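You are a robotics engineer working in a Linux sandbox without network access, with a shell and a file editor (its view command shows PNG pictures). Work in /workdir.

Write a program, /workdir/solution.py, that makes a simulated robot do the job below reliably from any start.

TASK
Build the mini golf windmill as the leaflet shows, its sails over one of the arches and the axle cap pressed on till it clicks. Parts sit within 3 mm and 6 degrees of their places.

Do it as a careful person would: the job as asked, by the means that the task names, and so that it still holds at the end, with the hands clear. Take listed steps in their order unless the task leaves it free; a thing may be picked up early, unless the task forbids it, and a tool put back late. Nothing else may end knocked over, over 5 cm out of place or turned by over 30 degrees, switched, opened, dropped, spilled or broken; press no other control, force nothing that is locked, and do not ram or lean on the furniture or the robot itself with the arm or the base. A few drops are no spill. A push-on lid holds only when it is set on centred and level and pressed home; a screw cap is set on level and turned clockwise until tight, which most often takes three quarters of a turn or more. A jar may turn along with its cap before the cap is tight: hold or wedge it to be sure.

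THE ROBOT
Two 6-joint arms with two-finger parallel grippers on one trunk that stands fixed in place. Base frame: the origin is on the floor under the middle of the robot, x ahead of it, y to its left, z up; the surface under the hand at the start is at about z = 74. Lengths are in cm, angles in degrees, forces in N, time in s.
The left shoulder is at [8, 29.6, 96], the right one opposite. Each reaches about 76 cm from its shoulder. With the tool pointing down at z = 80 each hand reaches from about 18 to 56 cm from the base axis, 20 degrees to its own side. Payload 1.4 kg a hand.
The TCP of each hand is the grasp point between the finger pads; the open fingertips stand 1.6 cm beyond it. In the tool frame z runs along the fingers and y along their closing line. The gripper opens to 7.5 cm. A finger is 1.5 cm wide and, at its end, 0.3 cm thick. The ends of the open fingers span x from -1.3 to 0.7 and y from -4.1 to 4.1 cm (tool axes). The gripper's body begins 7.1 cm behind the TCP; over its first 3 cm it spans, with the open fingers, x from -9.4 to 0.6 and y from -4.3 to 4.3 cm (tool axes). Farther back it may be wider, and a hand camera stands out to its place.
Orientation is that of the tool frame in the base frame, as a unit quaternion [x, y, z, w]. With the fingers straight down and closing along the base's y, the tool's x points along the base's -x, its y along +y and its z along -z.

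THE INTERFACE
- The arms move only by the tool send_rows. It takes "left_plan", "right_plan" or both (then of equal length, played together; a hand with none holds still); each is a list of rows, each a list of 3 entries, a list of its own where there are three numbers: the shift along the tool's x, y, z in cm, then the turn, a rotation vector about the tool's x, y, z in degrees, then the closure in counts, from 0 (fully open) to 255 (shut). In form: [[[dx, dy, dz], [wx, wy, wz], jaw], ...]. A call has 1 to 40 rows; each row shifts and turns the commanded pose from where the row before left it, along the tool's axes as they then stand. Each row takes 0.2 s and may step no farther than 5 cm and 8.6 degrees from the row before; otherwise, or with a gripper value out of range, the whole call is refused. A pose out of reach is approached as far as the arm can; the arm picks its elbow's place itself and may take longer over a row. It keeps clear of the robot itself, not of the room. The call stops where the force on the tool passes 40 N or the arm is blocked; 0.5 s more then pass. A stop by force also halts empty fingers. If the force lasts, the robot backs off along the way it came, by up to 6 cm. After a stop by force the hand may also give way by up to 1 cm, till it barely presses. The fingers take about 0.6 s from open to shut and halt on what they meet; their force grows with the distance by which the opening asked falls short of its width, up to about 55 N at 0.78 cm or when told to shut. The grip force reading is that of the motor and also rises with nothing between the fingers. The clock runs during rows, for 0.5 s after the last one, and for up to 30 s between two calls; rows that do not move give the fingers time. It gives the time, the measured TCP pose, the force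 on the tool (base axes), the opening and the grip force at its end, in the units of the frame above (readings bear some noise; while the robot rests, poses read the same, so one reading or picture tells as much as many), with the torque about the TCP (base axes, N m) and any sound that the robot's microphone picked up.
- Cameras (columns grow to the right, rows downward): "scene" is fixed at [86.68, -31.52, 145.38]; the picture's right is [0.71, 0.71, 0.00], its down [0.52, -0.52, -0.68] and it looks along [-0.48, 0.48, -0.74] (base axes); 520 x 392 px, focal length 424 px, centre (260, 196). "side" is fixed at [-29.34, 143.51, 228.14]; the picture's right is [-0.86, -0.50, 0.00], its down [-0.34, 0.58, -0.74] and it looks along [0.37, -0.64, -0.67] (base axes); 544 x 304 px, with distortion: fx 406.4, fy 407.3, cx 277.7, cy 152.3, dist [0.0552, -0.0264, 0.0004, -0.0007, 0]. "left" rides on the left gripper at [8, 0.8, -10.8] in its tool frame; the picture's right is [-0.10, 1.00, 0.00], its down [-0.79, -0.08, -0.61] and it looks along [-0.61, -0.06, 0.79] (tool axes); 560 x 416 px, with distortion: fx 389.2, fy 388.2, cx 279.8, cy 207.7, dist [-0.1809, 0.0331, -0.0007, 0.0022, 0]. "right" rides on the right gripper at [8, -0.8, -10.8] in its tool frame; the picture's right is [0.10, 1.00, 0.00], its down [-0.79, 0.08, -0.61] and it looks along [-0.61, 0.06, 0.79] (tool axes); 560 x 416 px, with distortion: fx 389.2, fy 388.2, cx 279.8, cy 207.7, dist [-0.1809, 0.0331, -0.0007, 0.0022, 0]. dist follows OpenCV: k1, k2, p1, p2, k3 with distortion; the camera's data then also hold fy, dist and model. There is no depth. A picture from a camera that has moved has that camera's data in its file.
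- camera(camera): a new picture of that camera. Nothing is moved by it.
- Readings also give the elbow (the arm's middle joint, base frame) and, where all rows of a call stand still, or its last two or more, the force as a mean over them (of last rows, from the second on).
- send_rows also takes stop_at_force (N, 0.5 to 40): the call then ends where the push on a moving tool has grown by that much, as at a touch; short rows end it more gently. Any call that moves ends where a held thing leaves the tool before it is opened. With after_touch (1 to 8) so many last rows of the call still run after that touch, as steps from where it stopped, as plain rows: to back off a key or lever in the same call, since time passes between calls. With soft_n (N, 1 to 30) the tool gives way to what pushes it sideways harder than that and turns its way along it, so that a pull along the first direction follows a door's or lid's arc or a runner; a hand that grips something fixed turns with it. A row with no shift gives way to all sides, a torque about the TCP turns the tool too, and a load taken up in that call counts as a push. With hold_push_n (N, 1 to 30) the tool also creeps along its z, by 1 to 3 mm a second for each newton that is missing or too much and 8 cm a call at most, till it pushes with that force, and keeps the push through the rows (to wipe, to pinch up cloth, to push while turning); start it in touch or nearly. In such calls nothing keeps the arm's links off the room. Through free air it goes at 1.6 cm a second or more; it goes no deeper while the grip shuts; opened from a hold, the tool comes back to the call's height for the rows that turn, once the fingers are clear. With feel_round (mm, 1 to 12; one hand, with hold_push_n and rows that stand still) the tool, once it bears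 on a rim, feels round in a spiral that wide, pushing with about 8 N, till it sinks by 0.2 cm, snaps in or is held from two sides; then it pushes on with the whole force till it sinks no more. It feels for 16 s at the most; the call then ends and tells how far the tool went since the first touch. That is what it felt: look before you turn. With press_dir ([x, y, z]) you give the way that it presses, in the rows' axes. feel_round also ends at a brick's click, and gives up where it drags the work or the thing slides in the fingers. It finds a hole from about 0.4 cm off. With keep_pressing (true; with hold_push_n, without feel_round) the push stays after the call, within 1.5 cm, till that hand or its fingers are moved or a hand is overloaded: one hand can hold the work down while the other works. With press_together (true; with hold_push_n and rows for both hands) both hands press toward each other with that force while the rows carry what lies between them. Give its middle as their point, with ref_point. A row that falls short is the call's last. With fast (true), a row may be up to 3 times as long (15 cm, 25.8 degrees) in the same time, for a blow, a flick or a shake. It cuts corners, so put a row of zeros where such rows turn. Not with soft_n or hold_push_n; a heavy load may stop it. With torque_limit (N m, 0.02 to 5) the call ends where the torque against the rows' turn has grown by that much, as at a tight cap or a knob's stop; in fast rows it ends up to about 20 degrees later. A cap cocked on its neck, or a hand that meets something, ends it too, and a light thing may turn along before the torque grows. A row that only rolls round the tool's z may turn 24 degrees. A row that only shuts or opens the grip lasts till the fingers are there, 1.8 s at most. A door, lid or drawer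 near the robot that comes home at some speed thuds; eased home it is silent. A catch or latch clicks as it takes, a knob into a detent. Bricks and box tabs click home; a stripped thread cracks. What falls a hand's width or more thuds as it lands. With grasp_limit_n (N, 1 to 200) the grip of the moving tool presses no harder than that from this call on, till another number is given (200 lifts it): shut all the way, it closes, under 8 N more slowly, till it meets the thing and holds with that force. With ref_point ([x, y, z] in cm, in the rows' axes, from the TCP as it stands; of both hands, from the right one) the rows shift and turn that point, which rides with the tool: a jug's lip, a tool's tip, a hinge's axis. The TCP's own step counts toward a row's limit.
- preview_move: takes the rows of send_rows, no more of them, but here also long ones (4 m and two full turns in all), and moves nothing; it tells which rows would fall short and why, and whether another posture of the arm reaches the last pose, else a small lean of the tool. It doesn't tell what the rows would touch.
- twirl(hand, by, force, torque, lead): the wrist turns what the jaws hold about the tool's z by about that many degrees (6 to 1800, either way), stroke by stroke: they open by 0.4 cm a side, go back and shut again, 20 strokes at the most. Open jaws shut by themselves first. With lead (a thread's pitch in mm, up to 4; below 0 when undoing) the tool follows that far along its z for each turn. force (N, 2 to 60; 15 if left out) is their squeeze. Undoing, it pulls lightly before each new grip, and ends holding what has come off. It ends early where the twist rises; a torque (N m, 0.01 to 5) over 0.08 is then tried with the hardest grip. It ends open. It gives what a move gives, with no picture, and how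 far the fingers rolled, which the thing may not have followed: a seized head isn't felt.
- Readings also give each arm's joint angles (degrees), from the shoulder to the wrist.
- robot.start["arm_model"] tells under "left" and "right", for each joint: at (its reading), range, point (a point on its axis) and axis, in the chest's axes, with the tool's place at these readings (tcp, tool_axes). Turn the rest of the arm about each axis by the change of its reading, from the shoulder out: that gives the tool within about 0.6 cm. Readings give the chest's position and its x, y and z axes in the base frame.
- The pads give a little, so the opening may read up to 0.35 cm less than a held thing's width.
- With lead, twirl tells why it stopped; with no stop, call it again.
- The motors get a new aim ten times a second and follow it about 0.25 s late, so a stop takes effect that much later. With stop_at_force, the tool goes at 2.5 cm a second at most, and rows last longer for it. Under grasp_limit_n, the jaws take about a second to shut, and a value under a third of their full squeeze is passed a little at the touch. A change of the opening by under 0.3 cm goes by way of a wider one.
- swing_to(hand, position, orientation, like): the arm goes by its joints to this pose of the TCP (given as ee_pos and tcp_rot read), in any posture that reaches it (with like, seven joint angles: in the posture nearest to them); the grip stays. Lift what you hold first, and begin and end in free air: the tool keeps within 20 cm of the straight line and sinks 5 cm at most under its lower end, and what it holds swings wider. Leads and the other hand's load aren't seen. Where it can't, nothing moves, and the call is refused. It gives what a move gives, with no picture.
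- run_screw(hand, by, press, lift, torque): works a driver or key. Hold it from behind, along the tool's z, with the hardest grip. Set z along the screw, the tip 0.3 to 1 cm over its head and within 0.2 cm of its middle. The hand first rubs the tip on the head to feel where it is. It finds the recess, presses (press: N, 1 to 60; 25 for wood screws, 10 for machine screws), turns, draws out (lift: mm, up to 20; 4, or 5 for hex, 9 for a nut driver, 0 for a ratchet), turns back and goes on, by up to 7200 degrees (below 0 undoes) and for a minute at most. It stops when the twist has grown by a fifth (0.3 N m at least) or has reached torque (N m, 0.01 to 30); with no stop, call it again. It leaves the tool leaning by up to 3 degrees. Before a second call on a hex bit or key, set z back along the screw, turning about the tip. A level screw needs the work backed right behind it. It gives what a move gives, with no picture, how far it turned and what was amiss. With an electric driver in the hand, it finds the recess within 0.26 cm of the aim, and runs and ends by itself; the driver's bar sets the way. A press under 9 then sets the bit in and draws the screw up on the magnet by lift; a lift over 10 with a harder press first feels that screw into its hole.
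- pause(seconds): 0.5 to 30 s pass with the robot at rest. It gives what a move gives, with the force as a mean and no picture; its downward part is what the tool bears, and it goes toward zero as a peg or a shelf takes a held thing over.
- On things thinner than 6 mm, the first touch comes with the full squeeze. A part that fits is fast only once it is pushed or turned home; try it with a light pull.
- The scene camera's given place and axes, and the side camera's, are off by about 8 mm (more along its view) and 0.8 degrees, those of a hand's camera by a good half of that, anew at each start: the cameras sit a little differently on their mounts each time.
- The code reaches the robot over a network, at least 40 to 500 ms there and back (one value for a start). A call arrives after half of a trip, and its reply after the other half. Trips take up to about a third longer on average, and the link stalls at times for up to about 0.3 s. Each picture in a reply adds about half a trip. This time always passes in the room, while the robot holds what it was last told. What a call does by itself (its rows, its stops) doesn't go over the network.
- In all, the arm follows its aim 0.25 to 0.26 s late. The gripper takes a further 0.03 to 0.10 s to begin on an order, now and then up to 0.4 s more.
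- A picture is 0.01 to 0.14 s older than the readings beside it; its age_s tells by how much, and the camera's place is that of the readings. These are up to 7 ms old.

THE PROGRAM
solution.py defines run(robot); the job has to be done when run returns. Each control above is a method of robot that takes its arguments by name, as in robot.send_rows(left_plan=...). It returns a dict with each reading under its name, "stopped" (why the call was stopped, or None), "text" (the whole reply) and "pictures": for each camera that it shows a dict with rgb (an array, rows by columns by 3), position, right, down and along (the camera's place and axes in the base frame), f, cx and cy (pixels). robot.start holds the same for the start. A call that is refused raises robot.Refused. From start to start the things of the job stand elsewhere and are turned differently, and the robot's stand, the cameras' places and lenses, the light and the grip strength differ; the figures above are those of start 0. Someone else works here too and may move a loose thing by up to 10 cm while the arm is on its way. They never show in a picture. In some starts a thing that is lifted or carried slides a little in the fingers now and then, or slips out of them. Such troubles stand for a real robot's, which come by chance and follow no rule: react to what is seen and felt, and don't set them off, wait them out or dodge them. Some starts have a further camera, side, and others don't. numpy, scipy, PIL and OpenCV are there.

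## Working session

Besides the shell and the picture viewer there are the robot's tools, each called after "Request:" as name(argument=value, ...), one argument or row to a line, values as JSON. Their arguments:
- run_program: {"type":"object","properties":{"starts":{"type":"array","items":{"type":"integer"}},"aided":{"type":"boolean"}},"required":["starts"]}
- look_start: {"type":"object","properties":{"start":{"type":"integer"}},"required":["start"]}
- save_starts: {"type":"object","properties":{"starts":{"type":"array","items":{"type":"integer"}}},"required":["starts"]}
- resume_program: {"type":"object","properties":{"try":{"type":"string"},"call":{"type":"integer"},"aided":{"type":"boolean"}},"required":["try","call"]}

Start 0 reads:
t: 0.0
left_ee_pos: [31.05, 24.76, 102.97]
left_tcp_rot: [0.004, 1.0, 0.003, 0.004]
left_wrist_force: [0.0, 0.2, 0.0]
left_torque: [0.02, 0.0, -0.02]
left_width: 7.5
left_finger_force: 0.0
left_joint angles: [10.4, 6.5, 0.0, 86.3, 86.9, 90.4, 9.9]
left_elbow: [10.9, 29.11, 122.19]
right_ee_pos: [27.14, -4.03, 96.68]
right_tcp_rot: [-0.004, 1.0, 0.001, 0.003]
right_wrist_force: [-0.1, -0.7, 0.7]
right_torque: [-0.01, 0.0, 0.0]
right_width: 7.5
right_finger_force: 0.1
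right_joint angles: [45.6, 20.1, 0.0, 83.7, 75.8, 90.2, 45.1]
right_elbow: [13.7, -22.12, 120.8]
chest position: [0.01, -0.0, 96.01]
chest axes: [[1.0, -0.0002, 0.0], [0.0002, 1.0, 0.0], [0.0, 0.0, 1.0]]
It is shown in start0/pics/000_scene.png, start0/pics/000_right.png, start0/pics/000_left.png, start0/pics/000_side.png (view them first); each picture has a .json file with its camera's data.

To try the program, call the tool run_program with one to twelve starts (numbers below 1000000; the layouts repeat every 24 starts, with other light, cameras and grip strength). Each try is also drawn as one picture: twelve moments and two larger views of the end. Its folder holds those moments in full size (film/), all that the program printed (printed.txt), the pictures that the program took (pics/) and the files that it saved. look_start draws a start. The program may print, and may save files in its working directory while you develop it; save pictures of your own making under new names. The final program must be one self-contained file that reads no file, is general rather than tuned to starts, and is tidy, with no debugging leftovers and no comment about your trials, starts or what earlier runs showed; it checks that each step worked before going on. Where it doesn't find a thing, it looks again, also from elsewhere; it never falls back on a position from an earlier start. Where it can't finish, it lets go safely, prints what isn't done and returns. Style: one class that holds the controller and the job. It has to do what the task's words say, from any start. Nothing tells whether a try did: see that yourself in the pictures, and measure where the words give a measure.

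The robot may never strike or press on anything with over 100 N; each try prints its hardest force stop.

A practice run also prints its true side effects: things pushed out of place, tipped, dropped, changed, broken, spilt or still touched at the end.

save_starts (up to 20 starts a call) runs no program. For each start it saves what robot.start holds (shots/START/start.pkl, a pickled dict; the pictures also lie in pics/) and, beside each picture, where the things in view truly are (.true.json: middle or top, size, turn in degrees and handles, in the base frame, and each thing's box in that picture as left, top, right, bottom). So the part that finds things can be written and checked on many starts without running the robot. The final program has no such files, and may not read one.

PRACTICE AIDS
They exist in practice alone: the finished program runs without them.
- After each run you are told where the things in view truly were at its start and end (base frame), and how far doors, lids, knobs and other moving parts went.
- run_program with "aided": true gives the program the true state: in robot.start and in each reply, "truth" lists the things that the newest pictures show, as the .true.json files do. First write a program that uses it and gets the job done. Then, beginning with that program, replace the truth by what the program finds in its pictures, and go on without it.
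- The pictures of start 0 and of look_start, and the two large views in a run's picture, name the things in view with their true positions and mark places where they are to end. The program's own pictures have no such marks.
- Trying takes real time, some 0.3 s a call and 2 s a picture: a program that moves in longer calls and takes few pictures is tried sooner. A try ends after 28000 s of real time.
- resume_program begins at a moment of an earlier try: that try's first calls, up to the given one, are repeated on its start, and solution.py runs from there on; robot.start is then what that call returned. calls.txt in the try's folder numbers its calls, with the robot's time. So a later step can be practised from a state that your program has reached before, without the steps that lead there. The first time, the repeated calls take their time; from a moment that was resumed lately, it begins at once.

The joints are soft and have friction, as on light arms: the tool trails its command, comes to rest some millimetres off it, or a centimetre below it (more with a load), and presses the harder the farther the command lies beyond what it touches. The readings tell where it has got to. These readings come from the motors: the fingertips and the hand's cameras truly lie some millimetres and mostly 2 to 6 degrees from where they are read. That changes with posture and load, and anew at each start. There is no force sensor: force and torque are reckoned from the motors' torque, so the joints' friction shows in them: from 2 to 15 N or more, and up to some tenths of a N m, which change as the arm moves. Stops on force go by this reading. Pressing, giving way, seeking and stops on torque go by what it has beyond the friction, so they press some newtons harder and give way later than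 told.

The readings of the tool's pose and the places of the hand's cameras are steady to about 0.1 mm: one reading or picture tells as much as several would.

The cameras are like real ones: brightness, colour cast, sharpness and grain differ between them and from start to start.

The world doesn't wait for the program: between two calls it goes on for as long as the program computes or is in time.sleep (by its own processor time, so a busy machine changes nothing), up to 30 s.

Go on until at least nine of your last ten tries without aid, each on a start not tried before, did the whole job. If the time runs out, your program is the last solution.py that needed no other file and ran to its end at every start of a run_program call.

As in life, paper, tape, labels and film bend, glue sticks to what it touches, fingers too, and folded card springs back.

```bash
cd /workdir && ls -laR . | head -50 && cat start0/pics/*.json && nproc && python3 -c "import cv2, scipy, numpy; print(cv2.__version__, scipy.__version__, numpy.__version__)"
```

```text
.:
total 16
drwxr-xr-x  4 agent agent 4096 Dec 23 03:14 .
drwxr-xr-x 22 root  root  4096 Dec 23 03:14 ..
drwxr-xr-x  2 agent agent 4096 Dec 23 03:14 pics
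drwxr-xr-x  3 agent agent 4096 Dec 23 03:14 start0

./pics:
total 8
drwxr-xr-x 2 agent agent 4096 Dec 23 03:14 .
drwxr-xr-x 4 agent agent 4096 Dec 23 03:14 ..

./start0:
total 12
drwxr-xr-x 3 agent agent 4096 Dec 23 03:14 .
drwxr-xr-x 4 agent agent 4096 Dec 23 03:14 ..
drwxr-xr-x 2 agent agent 4096 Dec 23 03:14 pics

./start0/pics:
total 1260
drwxr-xr-x 2 agent agent   4096 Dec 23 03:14 .
drwxr-xr-x 3 agent agent   4096 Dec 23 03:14 ..
-rw-r--r-- 1 agent agent    276 Jan  1  1970 000_left.json
-rw-r--r-- 1 agent agent 340992 Jan  1  1970 000_left.png
-rw-r--r-- 1 agent agent    276 Jan  1  1970 000_right.json
-rw-r--r-- 1 agent agent 313423 Jan  1  1970 000_right.png
-rw-r--r-- 1 agent agent    196 Jan  1  1970 000_scene.json
-rw-r--r-- 1 agent agent 358840 Jan  1  1970 000_scene.png
-rw-r--r-- 1 agent agent    278 Jan  1  1970 000_side.json
-rw-r--r-- 1 agent agent 242164 Jan  1  1970 000_side.png
{"position": [23.02, 25.49, 113.67], "right": [0.1046, 0.9945, 0.0049], "down": [0.7812, -0.0852, 0.6184], "along": [0.6154, -0.0608, -0.7859], "f": 389.2, "cx": 279.8, "cy": 207.7, "fy": 388.2, "dist": [-0.1809, 0.0331, -0.0007, 0.0022, 0], "model": "radial", "age_s": 0.032}{"position": [19.14, -4.84, 107.53], "right": [-0.1073, 0.9943, -0.0004], "down": [0.7818, 0.0846, 0.6178], "along": [0.6142, 0.0659, -0.7863], "f": 389.2, "cx": 279.8, "cy": 207.7, "fy": 388.2, "dist": [-0.1809, 0.0331, -0.0007, 0.0022, 0], "model": "radial", "age_s": 0.028}{"position": [86.68, -31.52, 145.38], "right": [0.7078, 0.7064, 0.0], "down": [0.5208, -0.5219, -0.6755], "along": [-0.4772, 0.4782, -0.7373], "f": 424.3, "cx": 260.0, "cy": 196.0, "age_s": 0.093}{"position": [-29.34, 143.51, 228.14], "right": [-0.8633, -0.5046, 0.0], "down": [-0.3401, 0.5818, -0.7388], "along": [0.3728, -0.6378, -0.6739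], "f": 406.4, "cx": 277.7, "cy": 152.3, "fy": 407.3, "dist": [0.0552, -0.0264, 0.0004, -0.0007, 0], "model": "radial", "age_s": 0.108}2
4.12.0 1.16.1 2.3.5
```

View /workdir/start0/pics/000_scene.png

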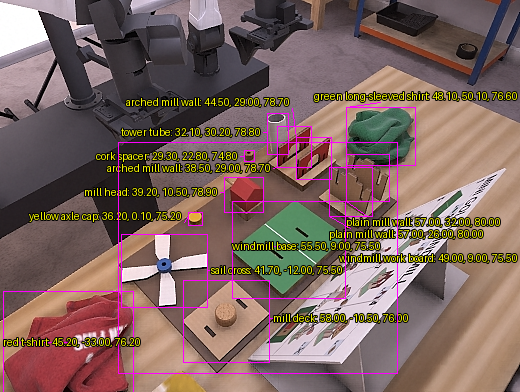

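View /workdir/start0/pics/000_right.png

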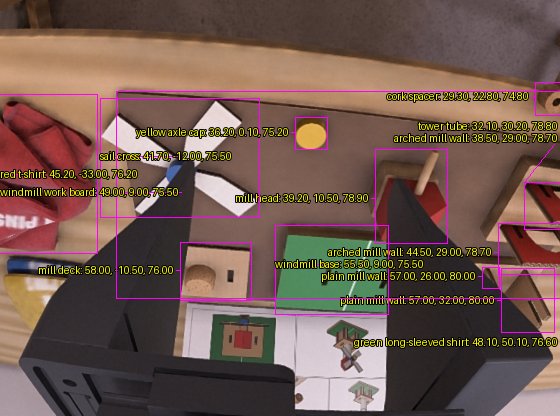

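View /workdir/start0/pics/000_left.png

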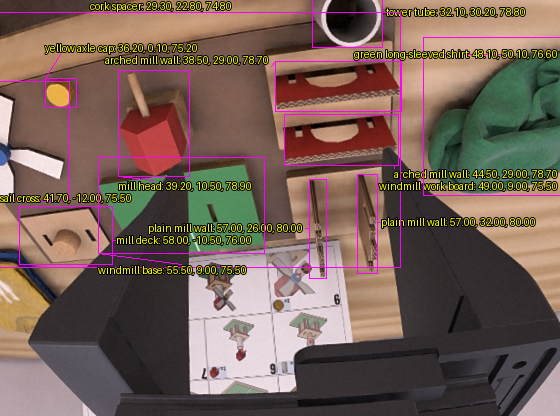

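View /workdir/start0/pics/000_side.png

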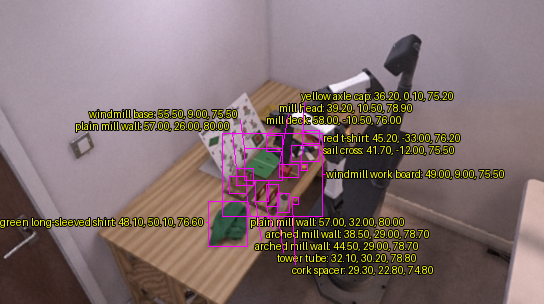

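Request:
save_starts(
  starts=[0,1,2,3,4,5,6,7,8,9,10,11,12,13,14,15,16,17,18,19],
)

```text
shots/0: start.pkl, pics/000_scene.true.json, pics/000_right.true.json, pics/000_left.true.json, pics/000_side.true.json
shots/1: start.pkl, pics/000_scene.true.json, pics/000_right.true.json, pics/000_left.true.json, pics/000_side.true.json
shots/2: start.pkl, pics/000_scene.true.json, pics/000_right.true.json, pics/000_left.true.json, pics/000_side.true.json
shots/3: start.pkl, pics/000_scene.true.json, pics/000_right.true.json, pics/000_left.true.json, pics/000_side.true.json
shots/4: start.pkl, pics/000_scene.true.json, pics/000_right.true.json, pics/000_left.true.json, pics/000_side.true.json
shots/5: start.pkl, pics/000_scene.true.json, pics/000_right.true.json, pics/000_left.true.json, pics/000_side.true.json
shots/6: start.pkl, pics/000_scene.true.json, pics/000_right.true.json, pics/000_left.true.json, pics/000_side.true.json
shots/7: start.pkl, pics/000_scene.true.json, pics/000_right.true.json, pics/000_left.true.json, pics/000_side.true.json
shots/8: start.pkl, pics/000_scene.true.json, pics/000_right.true.json, pics/000_left.true.json, pics/000_side.true.json
shots/9: start.pkl, pics/000_scene.true.json, pics/000_right.true.json, pics/000_left.true.json, pics/000_side.true.json
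shots/10: start.pkl, pics/000_scene.true.json, pics/000_right.true.json, pics/000_left.true.json, pics/000_side.true.json
shots/11: start.pkl, pics/000_scene.true.json, pics/000_right.true.json, pics/000_left.true.json, pics/000_side.true.json
shots/12: start.pkl, pics/000_scene.true.json, pics/000_right.true.json, pics/000_left.true.json, pics/000_side.true.json
shots/13: start.pkl, pics/000_scene.true.json, pics/000_right.true.json, pics/000_left.true.json, pics/000_side.true.json
shots/14: start.pkl, pics/000_scene.true.json, pics/000_right.true.json, pics/000_left.true.json, pics/000_side.true.json
shots/15: start.pkl, pics/000_scene.true.json, pics/000_right.true.json, pics/000_left.true.json, pics/000_side.true.json
shots/16: start.pkl, pics/000_scene.true.json, pics/000_right.true.json, pics/000_left.true.json, pics/000_side.true.json
shots/17: start.pkl, pics/000_scene.true.json, pics/000_right.true.json, pics/000_left.true.json, pics/000_side.true.json
shots/18: start.pkl, pics/000_scene.true.json, pics/000_right.true.json, pics/000_left.true.json, pics/000_side.true.json
shots/19: start.pkl, pics/000_scene.true.json, pics/000_right.true.json, pics/000_left.true.json, pics/000_side.true.json
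```

Request:
save_starts(
  starts=[20,21,22,23,24,25,26,27,28,29,30,31,32,33,34,35,36,37,38,39],
)

```text
shots/20: start.pkl, pics/000_scene.true.json, pics/000_right.true.json, pics/000_left.true.json, pics/000_side.true.json
shots/21: start.pkl, pics/000_scene.true.json, pics/000_right.true.json, pics/000_left.true.json, pics/000_side.true.json
shots/22: start.pkl, pics/000_scene.true.json, pics/000_right.true.json, pics/000_left.true.json, pics/000_side.true.json
shots/23: start.pkl, pics/000_scene.true.json, pics/000_right.true.json, pics/000_left.true.json, pics/000_side.true.json
shots/24: start.pkl, pics/000_scene.true.json, pics/000_right.true.json, pics/000_left.true.json, pics/000_side.true.json
shots/25: start.pkl, pics/000_scene.true.json, pics/000_right.true.json, pics/000_left.true.json, pics/000_side.true.json
shots/26: start.pkl, pics/000_scene.true.json, pics/000_right.true.json, pics/000_left.true.json, pics/000_side.true.json
shots/27: start.pkl, pics/000_scene.true.json, pics/000_right.true.json, pics/000_left.true.json, pics/000_side.true.json
shots/28: start.pkl, pics/000_scene.true.json, pics/000_right.true.json, pics/000_left.true.json, pics/000_side.true.json
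shots/29: start.pkl, pics/000_scene.true.json, pics/000_right.true.json, pics/000_left.true.json, pics/000_side.true.json
shots/30: start.pkl, pics/000_scene.true.json, pics/000_right.true.json, pics/000_left.true.json, pics/000_side.true.json
shots/31: start.pkl, pics/000_scene.true.json, pics/000_right.true.json, pics/000_left.true.json, pics/000_side.true.json
shots/32: start.pkl, pics/000_scene.true.json, pics/000_right.true.json, pics/000_left.true.json, pics/000_side.true.json
shots/33: start.pkl, pics/000_scene.true.json, pics/000_right.true.json, pics/000_left.true.json, pics/000_side.true.json
shots/34: start.pkl, pics/000_scene.true.json, pics/000_right.true.json, pics/000_left.true.json, pics/000_side.true.json
shots/35: start.pkl, pics/000_scene.true.json, pics/000_right.true.json, pics/000_left.true.json, pics/000_side.true.json
shots/36: start.pkl, pics/000_scene.true.json, pics/000_right.true.json, pics/000_left.true.json, pics/000_side.true.json
shots/37: start.pkl, pics/000_scene.true.json, pics/000_right.true.json, pics/000_left.true.json, pics/000_side.true.json
shots/38: start.pkl, pics/000_scene.true.json, pics/000_right.true.json, pics/000_left.true.json, pics/000_side.true.json
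shots/39: start.pkl, pics/000_scene.true.json, pics/000_right.true.json, pics/000_left.true.json, pics/000_side.true.json
```

```bash
cd /workdir && ls shots/0 shots/0/pics; cat shots/0/pics/000_scene.true.json; echo; python3 -c "
import pickle
s=pickle.load(open('shots/0/start.pkl','rb'))
for k,v in s.items():
    if k=='pictures':
        for c,p in v.items(): print(c,{a:(b if a!='rgb' else b.shape) for a,b in p.items()})
    else: print(k,v)
"
```

```text
shots/0:
pics
start.pkl

shots/0/pics:
000_left.json
000_left.png
000_left.true.json
000_right.json
000_right.png
000_right.true.json
000_scene.json
000_scene.png
000_scene.true.json
000_side.json
000_side.png
000_side.true.json
{"time_s": 0.0, "things": [{"name": "plain mill wall", "centre": [57.0, 32.0, 80.0], "size": [9.6, 0.6, 9.8], "yaw": 0.0, "tilt": 0, "foot_top_z": [75.1, 84.9], "box": [346, 154, 389, 201]}, {"name": "arched mill wall", "centre": [38.5, 29.0, 78.7], "size": [10.8, 0.6, 7.5], "yaw": -90.0, "tilt": 0, "foot_top_z": [75.0, 82.5], "box": [277, 126, 311, 167]}, {"name": "plain mill wall", "centre": [57.0, 26.0, 80.0], "size": [9.6, 0.6, 9.8], "yaw": 0.0, "tilt": 0, "foot_top_z": [75.1, 84.9], "box": [329, 167, 372, 216]}, {"name": "arched mill wall", "centre": [44.5, 29.0, 78.7], "size": [10.8, 0.6, 7.5], "yaw": -90.0, "tilt": 0, "foot_top_z": [75.0, 82.5], "box": [296, 137, 331, 179]}, {"name": "mill deck", "centre": [58.0, -10.5, 76.0], "size": [12.0, 10.0, 2.8], "yaw": -90.0, "tilt": 0, "foot_top_z": [74.6, 77.4], "box": [183, 280, 269, 362]}, {"name": "tower tube", "centre": [32.1, 30.2, 78.8], "size": [4.5, 4.5, 9.0], "yaw": -145.0, "tilt": 10, "foot_top_z": [73.8, 83.8], "box": [267, 113, 288, 154]}, {"name": "mill head", "centre": [39.2, 10.5, 78.9], "size": [5.0, 7.6, 9.6], "yaw": -90.0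, "tilt": 90, "foot_top_z": [75.1, 82.7], "box": [224, 177, 263, 212]}, {"name": "cork spacer", "centre": [29.3, 22.8, 74.8], "size": [2.4, 2.4, 1.6], "yaw": 83.0, "tilt": 0, "foot_top_z": [74.0, 75.6], "box": [244, 150, 254, 161]}, {"name": "sail cross", "centre": [41.7, -12.0, 75.5], "size": [15.0, 15.0, 1.8], "yaw": -84.0, "tilt": 0, "foot_top_z": [74.6, 76.4], "box": [121, 234, 207, 307]}, {"name": "yellow axle cap", "centre": [36.2, 0.1, 75.2], "size": [2.8, 2.8, 1.3], "yaw": -117.0, "tilt": 0, "foot_top_z": [74.6, 75.9], "box": [188, 212, 202, 225]}, {"name": "windmill work board", "centre": [49.0, 9.0, 75.5], "size": [54.0, 30.0, 3.1], "yaw": -90.0, "tilt": 0, "foot_top_z": [74.0, 77.1], "box": [118, 142, 397, 373]}, {"name": "windmill base", "centre": [55.5, 9.0, 75.5], "size": [19.0, 14.0, 1.8], "yaw": -90.0, "tilt": 0, "foot_top_z": [74.6, 76.4], "box": [232, 201, 345, 298]}, {"name": "red t-shirt", "centre": [45.2, -33.0, 76.2], "corners": [[55.8, -29.9, 75.0], [39.6, -21.4, 74.5], [34.1, -34.8, 75.5], [45.5, -42.5, 75.7]], "top_z": 80.5, "own_corners": [[40.1, -35.4, 74.3], [45.6, -32.4, 74.2], [48.4, -39.2, 74.1], [40.8, -21.5, 74.1]], "lies_open": 0.22, "neck": [49.7, -29.5, 74.2], "box": [3, 291, 133, 392]}, {"name": "green long-sleeved shirt", "centre": [48.1, 50.1, 76.6], "corners": [[57.2, 47.8, 76.0], [50.5, 65.0, 74.1], [38.8, 54.4, 75.9], [47.7, 40.1, 77.7]], "top_z": 81.9, "own_corners": [[43.5, 49.5, 74.3], [43.0, 53.9, 74.1], [50.6, 56.2, 75.6], [56.0, 46.5, 74.4]], "lies_open": 0.17, "neck": [51.4, 59.9, 74.2], "box": [346, 107, 415, 165]}]}
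stopped None
text t: 0.0
left_ee_pos: [31.05, 24.76, 102.97]
left_tcp_rot: [0.004, 1.0, 0.003, 0.004]
left_wrist_force: [0.0, 0.2, 0.0]
left_torque: [0.02, 0.0, -0.02]
left_width: 7.5
left_finger_force: 0.0
left_joint angles: [10.4, 6.5, 0.0, 86.3, 86.9, 90.4, 9.9]
left_elbow: [10.9, 29.11, 122.19]
right_ee_pos: [27.14, -4.03, 96.68]
right_tcp_rot: [-0.004, 1.0, 0.001, 0.003]
right_wrist_force: [-0.1, -0.7, 0.7]
right_torque: [-0.01, 0.0, 0.0]
right_width: 7.5
right_finger_force: 0.1
right_joint angles: [45.6, 20.1, 0.0, 83.7, 75.8, 90.2, 45.1]
right_elbow: [13.7, -22.12, 120.8]
chest position: [0.01, -0.0, 96.01]
chest axes: [[1.0, -0.0002, 0.0], [0.0002, 1.0, 0.0], [0.0, 0.0, 1.0]]
t 0.0
left_ee_pos [31.05, 24.76, 102.97]
left_tcp_rot [0.004, 1.0, 0.003, 0.004]
left_wrist_force [0.0, 0.2, 0.0]
left_torque [0.02, 0.0, -0.02]
left_width 7.5
left_finger_force 0.0
left_joint angles [10.4, 6.5, 0.0, 86.3, 86.9, 90.4, 9.9]
left_elbow [10.9, 29.11, 122.19]
right_ee_pos [27.14, -4.03, 96.68]
right_tcp_rot [-0.004, 1.0, 0.001, 0.003]
right_wrist_force [-0.1, -0.7, 0.7]
right_torque [-0.01, 0.0, 0.0]
right_width 7.5
right_finger_force 0.1
right_joint angles [45.6, 20.1, 0.0, 83.7, 75.8, 90.2, 45.1]
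right_elbow [13.7, -22.12, 120.8]
chest position [0.01, -0.0, 96.01]
chest axes [[1.0, -0.0002, 0.0], [0.0002, 1.0, 0.0], [0.0, 0.0, 1.0]]
scene {'position': array([ 86.68, -31.52, 145.38]), 'right': array([0.7078, 0.7064, 0.    ]), 'down': array([ 0.5208, -0.5219, -0.6755]), 'along': array([-0.4772,  0.4782, -0.7373]), 'f': 424.3, 'cx': 260.0, 'cy': 196.0, 'age_s': 0.093, 'rgb': (392, 520, 3)}
right {'position': array([ 19.14,  -4.84, 107.53]), 'right': array([-1.073e-01,  9.943e-01, -4.000e-04]), 'down': array([0.7818, 0.0846, 0.6178]), 'along': array([ 0.6142,  0.0659, -0.7863]), 'f': 389.2, 'cx': 279.8, 'cy': 207.7, 'fy': 388.2, 'dist': array([-0.1809,  0.0331, -0.0007,  0.0022,  0.    ]), 'model': 'radial', 'age_s': 0.028, 'rgb': (416, 560, 3)}
left {'position': array([ 23.02,  25.49, 113.67]), 'right': array([0.1046, 0.9945, 0.0049]), 'down': array([ 0.7812, -0.0852,  0.6184]), 'along': array([ 0.6154, -0.0608, -0.7859]), 'f': 389.2, 'cx': 279.8, 'cy': 207.7, 'fy': 388.2, 'dist': array([-0.1809,  0.0331, -0.0007,  0.0022,  0.    ]), 'model': 'radial', 'age_s': 0.032, 'rgb': (416, 560, 3)}
side {'position': array([-29.34, 143.51, 228.14]), 'right': array([-0.8633, -0.5046,  0.    ]), 'down': array([-0.3401,  0.5818, -0.7388]), 'along': array([ 0.3728, -0.6378, -0.6739]), 'f': 406.4, 'cx': 277.7, 'cy': 152.3, 'fy': 407.3, 'dist': array([ 0.0552, -0.0264,  0.0004, -0.0007,  0.    ]), 'model': 'radial', 'age_s': 0.108, 'rgb': (304, 544, 3)}
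arm_model {'left': {'at': [10.39, 6.48, 0.0, 86.25, 86.87, 90.43, 9.94], 'range': [[-148.0, 173.0], [-88.0, 118.0], [0.0, 0.0], [2.0, 175.0], [-88.0, 88.0], [2.0, 178.0], [-118.0, 118.0]], 'point': [[6.0, 30.0, -4.09], [7.97, 29.64, 0.0], [7.97, 29.64, 0.0], [10.9, 29.1, 26.23], [35.25, 24.64, 31.05], [39.19, 23.92, 23.68], [35.33, 24.65, 20.13]], 'axis': [[0.0, 0.0, -1.0], [0.1803, 0.9836, 0.0], [0.0, 0.0, 0.0], [0.1803, 0.9836, 0.0], [0.1803, 0.9836, 0.0], [0.9836, -0.1803, 0.0069], [-0.0082, -0.0061, 0.9999]], 'slides': [False, False, False, False, False, False, False], 'tcp': [31.04, 24.76, 6.99], 'tool_axes': [[-0.9999, 0.0078, -0.0081], [0.0077, 1.0, 0.0061], [0.0082, 0.0061, -0.9999]]}, 'right': {'at': [45.61, 20.13, 0.0, 83.69, 75.8, 90.18, 45.06], 'range': [[-148.0, 173.0], [-88.0, 118.0], [0.0, 0.0], [2.0, 175.0], [-88.0, 88.0], [2.0, 178.0], [-118.0, 118.0]], 'point': [[6.0, -30.0, -4.09], [7.4, -28.57, 0.0], [7.4, -28.57, 0.0], [13.75, -22.08, 24.79], [31.4, -4.05, 24.76], [34.2, -1.2, 17.39], [31.46, -4.01, 13.83]], 'axis': [[0.0, 0.0, 1.0], [-0.7146, 0.6996, 0.0], [0.0, 0.0, 0.0], [-0.7146, 0.6996, 0.0], [-0.7146, 0.6996, 0.0], [-0.6995, -0.7146, -0.0067], [0.0069, 0.0026, -1.0]], 'slides': [False, False, False, False, False, False, False], 'tcp': [27.15, -4.02, 0.7], 'tool_axes': [[-0.9999, -0.0096, -0.0069], [-0.0096, 1.0, 0.0025], [0.0069, 0.0026, -1.0]]}}
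```

```bash
cd /workdir && mkdir -p v && cat > show.py <<'E'
import pickle,sys,cv2,numpy as np,json
def load(n): return pickle.load(open(f'shots/{n}/start.pkl','rb'))
if __name__=='__main__':
    s=load(0)
    for c in ['scene','left','right','side']:
        im=s['pictures'][c]['rgb'][...,::-1]
        cv2.imwrite(f'v/s0_{c}.png',cv2.resize(im,None,fx=2.5,fy=2.5,interpolation=cv2.INTER_CUBIC))
E
python3 show.py
python3 - <<'E'
import json,pickle
for n in range(26):
    T={}
    L=[]
    for c in ['scene','left','right','side']:
        try: t=json.load(open(f'/workdir/shots/{n}/pics/000_{c}.true.json'))
        except: continue
        for th in t['things']:
            k=(th['name'],tuple(th.get('centre',th.get('top',[]))))
            T[k]=th
    s=pickle.load(open(f'/workdir/shots/{n}/start.pkl','rb'))
    print(n,list(s['pictures']),s['left_ee_pos'],s['right_ee_pos'],s['chest position'],s['pictures']['scene']['position'],s['pictures']['scene']['rgb'].shape,s['pictures']['left']['rgb'].shape,s['pictures']['left']['f'])
    if n<6:
      for k in sorted(T):
        th=T[k]
        print('   ',k,th.get('size'),th.get('yaw'),th.get('tilt'),th.get('foot_top_z'))
E
```

```text
0 ['scene', 'right', 'left', 'side'] [31.05, 24.76, 102.97] [27.14, -4.03, 96.68] [0.01, -0.0, 96.01] [ 86.68 -31.52 145.38] (392, 520, 3) (416, 560, 3) 389.2
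    ('arched mill wall', (38.5, 29.0, 78.7)) [10.8, 0.6, 7.5] -90.0 0 [75.0, 82.5]
    ('arched mill wall', (44.5, 29.0, 78.7)) [10.8, 0.6, 7.5] -90.0 0 [75.0, 82.5]
    ('cork spacer', (29.3, 22.8, 74.8)) [2.4, 2.4, 1.6] 83.0 0 [74.0, 75.6]
    ('green long-sleeved shirt', (48.1, 50.1, 76.6)) None None None None
    ('mill deck', (58.0, -10.5, 76.0)) [12.0, 10.0, 2.8] -90.0 0 [74.6, 77.4]
    ('mill head', (39.2, 10.5, 78.9)) [5.0, 7.6, 9.6] -90.0 90 [75.1, 82.7]
    ('plain mill wall', (57.0, 26.0, 80.0)) [9.6, 0.6, 9.8] 0.0 0 [75.1, 84.9]
    ('plain mill wall', (57.0, 32.0, 80.0)) [9.6, 0.6, 9.8] 0.0 0 [75.1, 84.9]
    ('red t-shirt', (45.2, -33.0, 76.2)) None None None None
    ('sail cross', (41.7, -12.0, 75.5)) [15.0, 15.0, 1.8] -84.0 0 [74.6, 76.4]
    ('tower tube', (32.1, 30.2, 78.8)) [4.5, 4.5, 9.0] -145.0 10 [73.8, 83.8]
    ('windmill base', (55.5, 9.0, 75.5)) [19.0, 14.0, 1.8] -90.0 0 [74.6, 76.4]
    ('windmill work board', (49.0, 9.0, 75.5)) [54.0, 30.0, 3.1] -90.0 0 [74.0, 77.1]
    ('yellow axle cap', (36.2, 0.1, 75.2)) [2.8, 2.8, 1.3] -117.0 0 [74.6, 75.9]
1 ['scene', 'right', 'left', 'side'] [29.19, 40.7, 96.52] [32.38, -22.69, 99.19] [-0.01, -0.01, 95.98] [ 31.67  55.89 163.8 ] (392, 520, 3) (416, 560, 3) 389.2
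    ('arched mill wall', (28.5, 9.0, 78.7)) [10.8, 0.6, 7.5] -90.0 0 [75.0, 82.5]
    ('arched mill wall', (34.5, 9.0, 78.7)) [10.8, 0.6, 7.5] -90.0 0 [75.0, 82.5]
    ('cork spacer', (32.1, -17.8, 75.4)) [2.4, 2.4, 1.6] 10.0 0 [74.6, 76.2]
    ('green long-sleeved shirt', (38.1, 30.1, 76.6)) None None None None
    ('mill deck', (48.0, -30.5, 76.0)) [12.0, 10.0, 2.8] -90.0 0 [74.6, 77.4]
    ('mill head', (29.2, -9.5, 78.9)) [5.0, 7.6, 9.6] -90.0 90 [75.1, 82.7]
    ('plain mill wall', (47.0, 6.0, 80.0)) [9.6, 0.6, 9.8] 0.0 0 [75.1, 84.9]
    ('plain mill wall', (47.0, 12.0, 80.0)) [9.6, 0.6, 9.8] 0.0 0 [75.1, 84.9]
    ('red t-shirt', (35.2, -53.0, 76.2)) None None None None
    ('sail cross', (32.5, -30.0, 75.5)) [15.0, 15.0, 1.8] -90.0 0 [74.6, 76.4]
    ('tower tube', (31.4, -2.3, 79.1)) [4.5, 4.5, 9.0] 89.0 0 [74.6, 83.6]
    ('windmill base', (45.5, -11.0, 75.5)) [19.0, 14.0, 1.8] -90.0 0 [74.6, 76.4]
    ('windmill leaflet', (68.6, -15.5, 87.3)) [42.0, 19.3, 26.5] -99.0 0 [74.0, 100.5]
    ('windmill work board', (39.0, -11.0, 75.5)) [54.0, 30.0, 3.1] -90.0 0 [74.0, 77.1]
    ('yellow axle cap', (24.2, -4.1, 75.2)) [2.8, 2.8, 1.3] 98.0 0 [74.6, 75.9]
2 ['scene', 'right', 'left', 'side'] [29.34, 40.81, 96.6] [32.35, -22.67, 96.7] [-0.02, -0.01, 96.0] [ 63.17  71.42 140.94] (392, 520, 3) (416, 560, 3) 389.2
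    ('arched mill wall', (28.5, 9.0, 78.7)) [10.8, 0.6, 7.5] -90.0 0 [75.0, 82.5]
    ('arched mill wall', (34.5, 9.0, 78.7)) [10.8, 0.6, 7.5] -90.0 0 [75.0, 82.5]
    ('cork spacer', (20.6, -2.8, 74.8)) [2.4, 2.4, 1.6] -177.0 0 [74.0, 75.6]
    ('folded t-shirt', (61.1, -50.0, 77.1)) [18.9, 22.9, 2.1] -89.0 0 [76.1, 78.2]
    ('green long-sleeved shirt', (38.1, 30.1, 76.6)) None None None None
    ('mill deck', (48.0, -30.5, 76.0)) [12.0, 10.0, 2.8] -90.0 0 [74.6, 77.4]
    ('mill head', (29.2, -9.5, 78.9)) [5.0, 7.6, 9.6] -90.0 90 [75.1, 82.7]
    ('plain mill wall', (47.0, 6.0, 80.0)) [9.6, 0.6, 9.8] 0.0 0 [75.1, 84.9]
    ('plain mill wall', (47.0, 12.0, 80.0)) [9.6, 0.6, 9.8] 0.0 0 [75.1, 84.9]
    ('red t-shirt', (35.2, -53.0, 76.2)) None None None None
    ('sail cross', (32.5, -30.0, 75.5)) [15.0, 15.0, 1.8] -90.0 0 [74.6, 76.4]
    ('tower tube', (21.2, 9.6, 78.8)) [4.5, 4.5, 9.0] -126.0 8 [73.9, 83.6]
    ('windmill base', (45.5, -11.0, 75.5)) [19.0, 14.0, 1.8] -90.0 0 [74.6, 76.4]
    ('windmill leaflet', (65.6, -6.8, 87.3)) [42.0, 19.3, 26.5] -89.0 0 [74.0, 100.5]
    ('windmill work board', (39.0, -11.0, 75.5)) [54.0, 30.0, 3.1] -90.0 0 [74.0, 77.1]
    ('yellow axle cap', (20.8, -7.2, 74.6)) [2.8, 2.8, 1.3] -171.0 0 [74.0, 75.3]
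3 ['scene', 'right', 'left', 'side'] [24.39, 47.8, 96.64] [26.37, -7.08, 99.63] [0.0, 0.01, 95.98] [ 62.05 -41.73 155.47] (392, 520, 3) (416, 560, 3) 389.2
    ('arched mill wall', (33.5, 24.0, 78.7)) [10.8, 0.6, 7.5] -90.0 0 [75.0, 82.5]
    ('arched mill wall', (39.5, 24.0, 78.7)) [10.8, 0.6, 7.5] -90.0 0 [75.0, 82.5]
    ('cork spacer', (25.6, -2.3, 74.8)) [2.4, 2.4, 1.6] 162.0 0 [74.0, 75.6]
    ('green long-sleeved shirt', (43.1, 45.1, 76.6)) None None None None
    ('mill deck', (53.0, -15.5, 76.0)) [12.0, 10.0, 2.8] -90.0 0 [74.6, 77.4]
    ('mill head', (34.2, 5.5, 78.9)) [5.0, 7.6, 9.6] -90.0 90 [75.1, 82.7]
    ('plain mill wall', (52.0, 21.0, 80.0)) [9.6, 0.6, 9.8] 0.0 0 [75.1, 84.9]
    ('plain mill wall', (52.0, 27.0, 80.0)) [9.6, 0.6, 9.8] 0.0 0 [75.1, 84.9]
    ('red t-shirt', (40.2, -38.0, 76.2)) None None None None
    ('sail cross', (33.2, -16.8, 75.5)) [15.0, 15.0, 1.8] -2.0 0 [74.6, 76.4]
    ('tower tube', (32.9, 37.5, 78.5)) [4.5, 4.5, 9.0] 59.0 0 [74.0, 83.0]
    ('windmill base', (50.5, 4.0, 75.5)) [19.0, 14.0, 1.8] -90.0 0 [74.6, 76.4]
    ('windmill work board', (44.0, 4.0, 75.5)) [54.0, 30.0, 3.1] -90.0 0 [74.0, 77.1]
    ('yellow axle cap', (35.1, 12.5, 75.2)) [2.8, 2.8, 1.3] 2.0 0 [74.6, 75.9]
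4 ['scene', 'right', 'left', 'side'] [35.62, 22.68, 96.71] [31.24, -11.89, 96.73] [0.01, 0.0, 96.02] [ 53.04 -53.81 148.05] (392, 520, 3) (416, 560, 3) 389.2
    ('arched mill wall', (38.5, 24.0, 78.7)) [10.8, 0.6, 7.5] -90.0 0 [75.0, 82.5]
    ('arched mill wall', (44.5, 24.0, 78.7)) [10.8, 0.6, 7.5] -90.0 0 [75.0, 82.5]
    ('cork spacer', (33.6, -2.1, 75.3)) [2.4, 2.4, 1.6] -39.0 30 [73.8, 76.8]
    ('green long-sleeved shirt', (48.1, 45.1, 76.6)) None None None None
    ('mill deck', (58.0, -15.5, 76.0)) [12.0, 10.0, 2.8] -90.0 0 [74.6, 77.4]
    ('mill head', (39.2, 5.5, 78.9)) [5.0, 7.6, 9.6] -90.0 90 [75.1, 82.7]
    ('plain mill wall', (57.0, 21.0, 80.0)) [9.6, 0.6, 9.8] 0.0 0 [75.1, 84.9]
    ('plain mill wall', (57.0, 27.0, 80.0)) [9.6, 0.6, 9.8] 0.0 0 [75.1, 84.9]
    ('red t-shirt', (45.2, -38.0, 76.2)) None None None None
    ('sail cross', (42.5, -15.0, 75.5)) [15.0, 15.0, 1.8] -90.0 0 [74.6, 76.4]
    ('tower tube', (40.5, 13.5, 79.1)) [4.5, 4.5, 9.0] -90.0 0 [74.6, 83.6]
    ('windmill base', (55.5, 4.0, 75.5)) [19.0, 14.0, 1.8] -90.0 0 [74.6, 76.4]
    ('windmill work board', (49.0, 4.0, 75.5)) [54.0, 30.0, 3.1] -90.0 0 [74.0, 77.1]
    ('yellow axle cap', (34.4, 19.2, 75.2)) [2.8, 2.8, 1.3] -161.0 0 [74.6, 75.9]
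5 ['scene', 'right', 'left', 'side'] [24.2, 48.02, 96.69] [31.21, -12.01, 96.75] [-0.0, 0.01, 96.0] [ 74.34  71.21 140.15] (392, 520, 3) (416, 560, 3) 389.2
    ('arched mill wall', (28.5, 24.0, 78.7)) [10.8, 0.6, 7.5] -90.0 0 [75.0, 82.5]
    ('arched mill wall', (34.5, 24.0, 78.7)) [10.8, 0.6, 7.5] -90.0 0 [75.0, 82.5]
    ('cork spacer', (32.2, 11.7, 75.4)) [2.4, 2.4, 1.6] 148.0 0 [74.6, 76.2]
    ('folded t-shirt', (61.1, -35.0, 77.1)) [18.9, 22.9, 2.1] -89.0 0 [76.1, 78.2]
    ('green long-sleeved shirt', (38.1, 45.1, 76.6)) None None None None
    ('mill deck', (48.0, -15.5, 76.0)) [12.0, 10.0, 2.8] -90.0 0 [74.6, 77.4]
    ('mill head', (29.2, 5.5, 78.9)) [5.0, 7.6, 9.6] -90.0 90 [75.1, 82.7]
    ('plain mill wall', (47.0, 21.0, 80.0)) [9.6, 0.6, 9.8] 0.0 0 [75.1, 84.9]
    ('plain mill wall', (47.0, 27.0, 80.0)) [9.6, 0.6, 9.8] 0.0 0 [75.1, 84.9]
    ('red t-shirt', (35.2, -38.0, 76.2)) None None None None
    ('sail cross', (32.5, -15.0, 75.5)) [15.0, 15.0, 1.8] -90.0 0 [74.6, 76.4]
    ('tower tube', (21.8, 13.4, 78.8)) [4.5, 4.5, 9.0] -55.0 9 [73.9, 83.7]
    ('windmill base', (45.5, 4.0, 75.5)) [19.0, 14.0, 1.8] -90.0 0 [74.6, 76.4]
    ('windmill leaflet', (67.5, 5.1, 87.3)) [42.0, 19.3, 26.5] -93.0 0 [74.0, 100.5]
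    ('windmill work board', (39.0, 4.0, 75.5)) [54.0, 30.0, 3.1] -90.0 0 [74.0, 77.1]
    ('yellow axle cap', (20.7, -0.1, 74.6)) [2.8, 2.8, 1.3] -94.0 0 [74.0, 75.3]
6 ['scene', 'right', 'left', 'side'] [24.21, 48.43, 96.62] [26.75, -6.36, 96.73] [0.02, -0.0, 96.0] [ 58.24  64.38 157.53] (392, 520, 3) (416, 560, 3) 389.2
7 ['scene', 'right', 'left', 'side'] [31.63, 10.78, 99.3] [32.61, -22.32, 96.72] [0.01, -0.0, 96.03] [ 84.63  57.45 179.31] (392, 520, 3) (416, 560, 3) 389.2
8 ['scene', 'right', 'left', 'side'] [27.62, 43.52, 96.66] [29.34, -15.94, 98.83] [0.01, -0.02, 96.01] [ 17.59  55.49 165.39] (392, 520, 3) (416, 560, 3) 389.2
9 ['scene', 'right', 'left', 'side'] [25.98, 45.81, 96.48] [30.06, -14.59, 96.72] [-0.01, -0.01, 95.99] [ 60.13 -61.81 138.58] (392, 520, 3) (416, 560, 3) 389.2
10 ['scene', 'right', 'left', 'side'] [30.72, 13.46, 96.7] [31.34, -11.96, 96.7] [-0.01, 0.0, 95.99] [ 11.8   80.01 169.53] (392, 520, 3) (416, 560, 3) 389.2
11 ['scene', 'right', 'left', 'side'] [29.32, 40.85, 96.56] [33.67, -20.63, 96.72] [0.01, -0.0, 96.0] [ 74.32  38.25 163.3 ] (392, 520, 3) (416, 560, 3) 389.2
12 ['scene', 'right', 'left', 'side'] [29.85, 26.19, 102.03] [26.99, -4.41, 96.76] [0.0, -0.01, 96.01] [ 36.23  91.98 170.78] (392, 520, 3) (416, 560, 3) 389.2
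13 ['scene', 'right', 'left', 'side'] [27.48, 43.81, 100.67] [33.31, -21.3, 96.72] [-0.0, -0.01, 96.0] [ 21.71  57.47 162.37] (392, 520, 3) (416, 560, 3) 389.2
14 ['scene', 'right', 'left', 'side'] [27.88, 43.47, 96.6] [32.58, -22.34, 101.51] [0.01, 0.0, 95.99] [ 57.91  74.85 141.88] (392, 520, 3) (416, 560, 3) 389.2
15 ['scene', 'right', 'left', 'side'] [28.89, 41.23, 96.19] [31.44, -23.98, 96.71] [0.0, -0.0, 96.01] [ 81.81  35.39 163.22] (392, 520, 3) (416, 560, 3) 389.2
16 ['scene', 'right', 'left', 'side'] [22.75, 49.43, 96.63] [28.34, -42.15, 96.54] [0.02, -0.01, 96.01] [ 21.06 -50.68 166.33] (392, 520, 3) (416, 560, 3) 389.2
17 ['scene', 'right', 'left', 'side'] [37.08, 21.34, 96.72] [26.04, -8.49, 98.91] [-0.01, 0.01, 96.0] [ 61.53 -38.97 153.57] (392, 520, 3) (416, 560, 3) 389.2
18 ['scene', 'right', 'left', 'side'] [33.2, 21.4, 96.72] [26.81, -6.26, 96.69] [0.0, 0.01, 96.0] [ 69.52 -39.37 144.56] (392, 520, 3) (416, 560, 3) 389.2
19 ['scene', 'right', 'left', 'side'] [27.54, 43.46, 99.94] [30.09, -14.35, 102.88] [0.01, -0.03, 96.0] [ 75.05 -37.99 160.48] (392, 520, 3) (416, 560, 3) 389.2
20 ['scene', 'right', 'left', 'side'] [22.7, 49.46, 96.63] [26.88, -4.67, 96.76] [0.0, -0.01, 95.99] [ 80.28 -43.5  140.7 ] (392, 520, 3) (416, 560, 3) 389.2
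21 ['scene', 'right', 'left', 'side'] [27.95, 43.37, 102.22] [27.92, -18.41, 102.91] [0.0, -0.01, 96.01] [ 75.76  61.28 146.98] (392, 520, 3) (416, 560, 3) 389.2
22 ['scene', 'right', 'left', 'side'] [31.05, 12.35, 96.73] [29.94, -14.87, 96.71] [-0.0, -0.02, 95.98] [ 64.67 -67.82 136.68] (392, 520, 3) (416, 560, 3) 389.2
23 ['scene', 'right', 'left', 'side'] [36.61, 27.75, 96.7] [26.75, -6.49, 96.72] [0.0, 0.01, 96.0] [  3.84  63.41 140.09] (392, 520, 3) (416, 560, 3) 389.2
24 ['scene', 'right', 'left', 'side'] [22.91, 49.39, 101.31] [31.88, -10.0, 96.77] [0.01, 0.0, 95.98] [ 86.16  60.83 148.89] (392, 520, 3) (416, 560, 3) 389.2
25 ['scene', 'right', 'left', 'side'] [29.17, 40.73, 96.51] [31.55, -23.81, 96.67] [0.01, 0.01, 96.0] [ 70.76  46.79 160.58] (392, 520, 3) (416, 560, 3) 389.2
```

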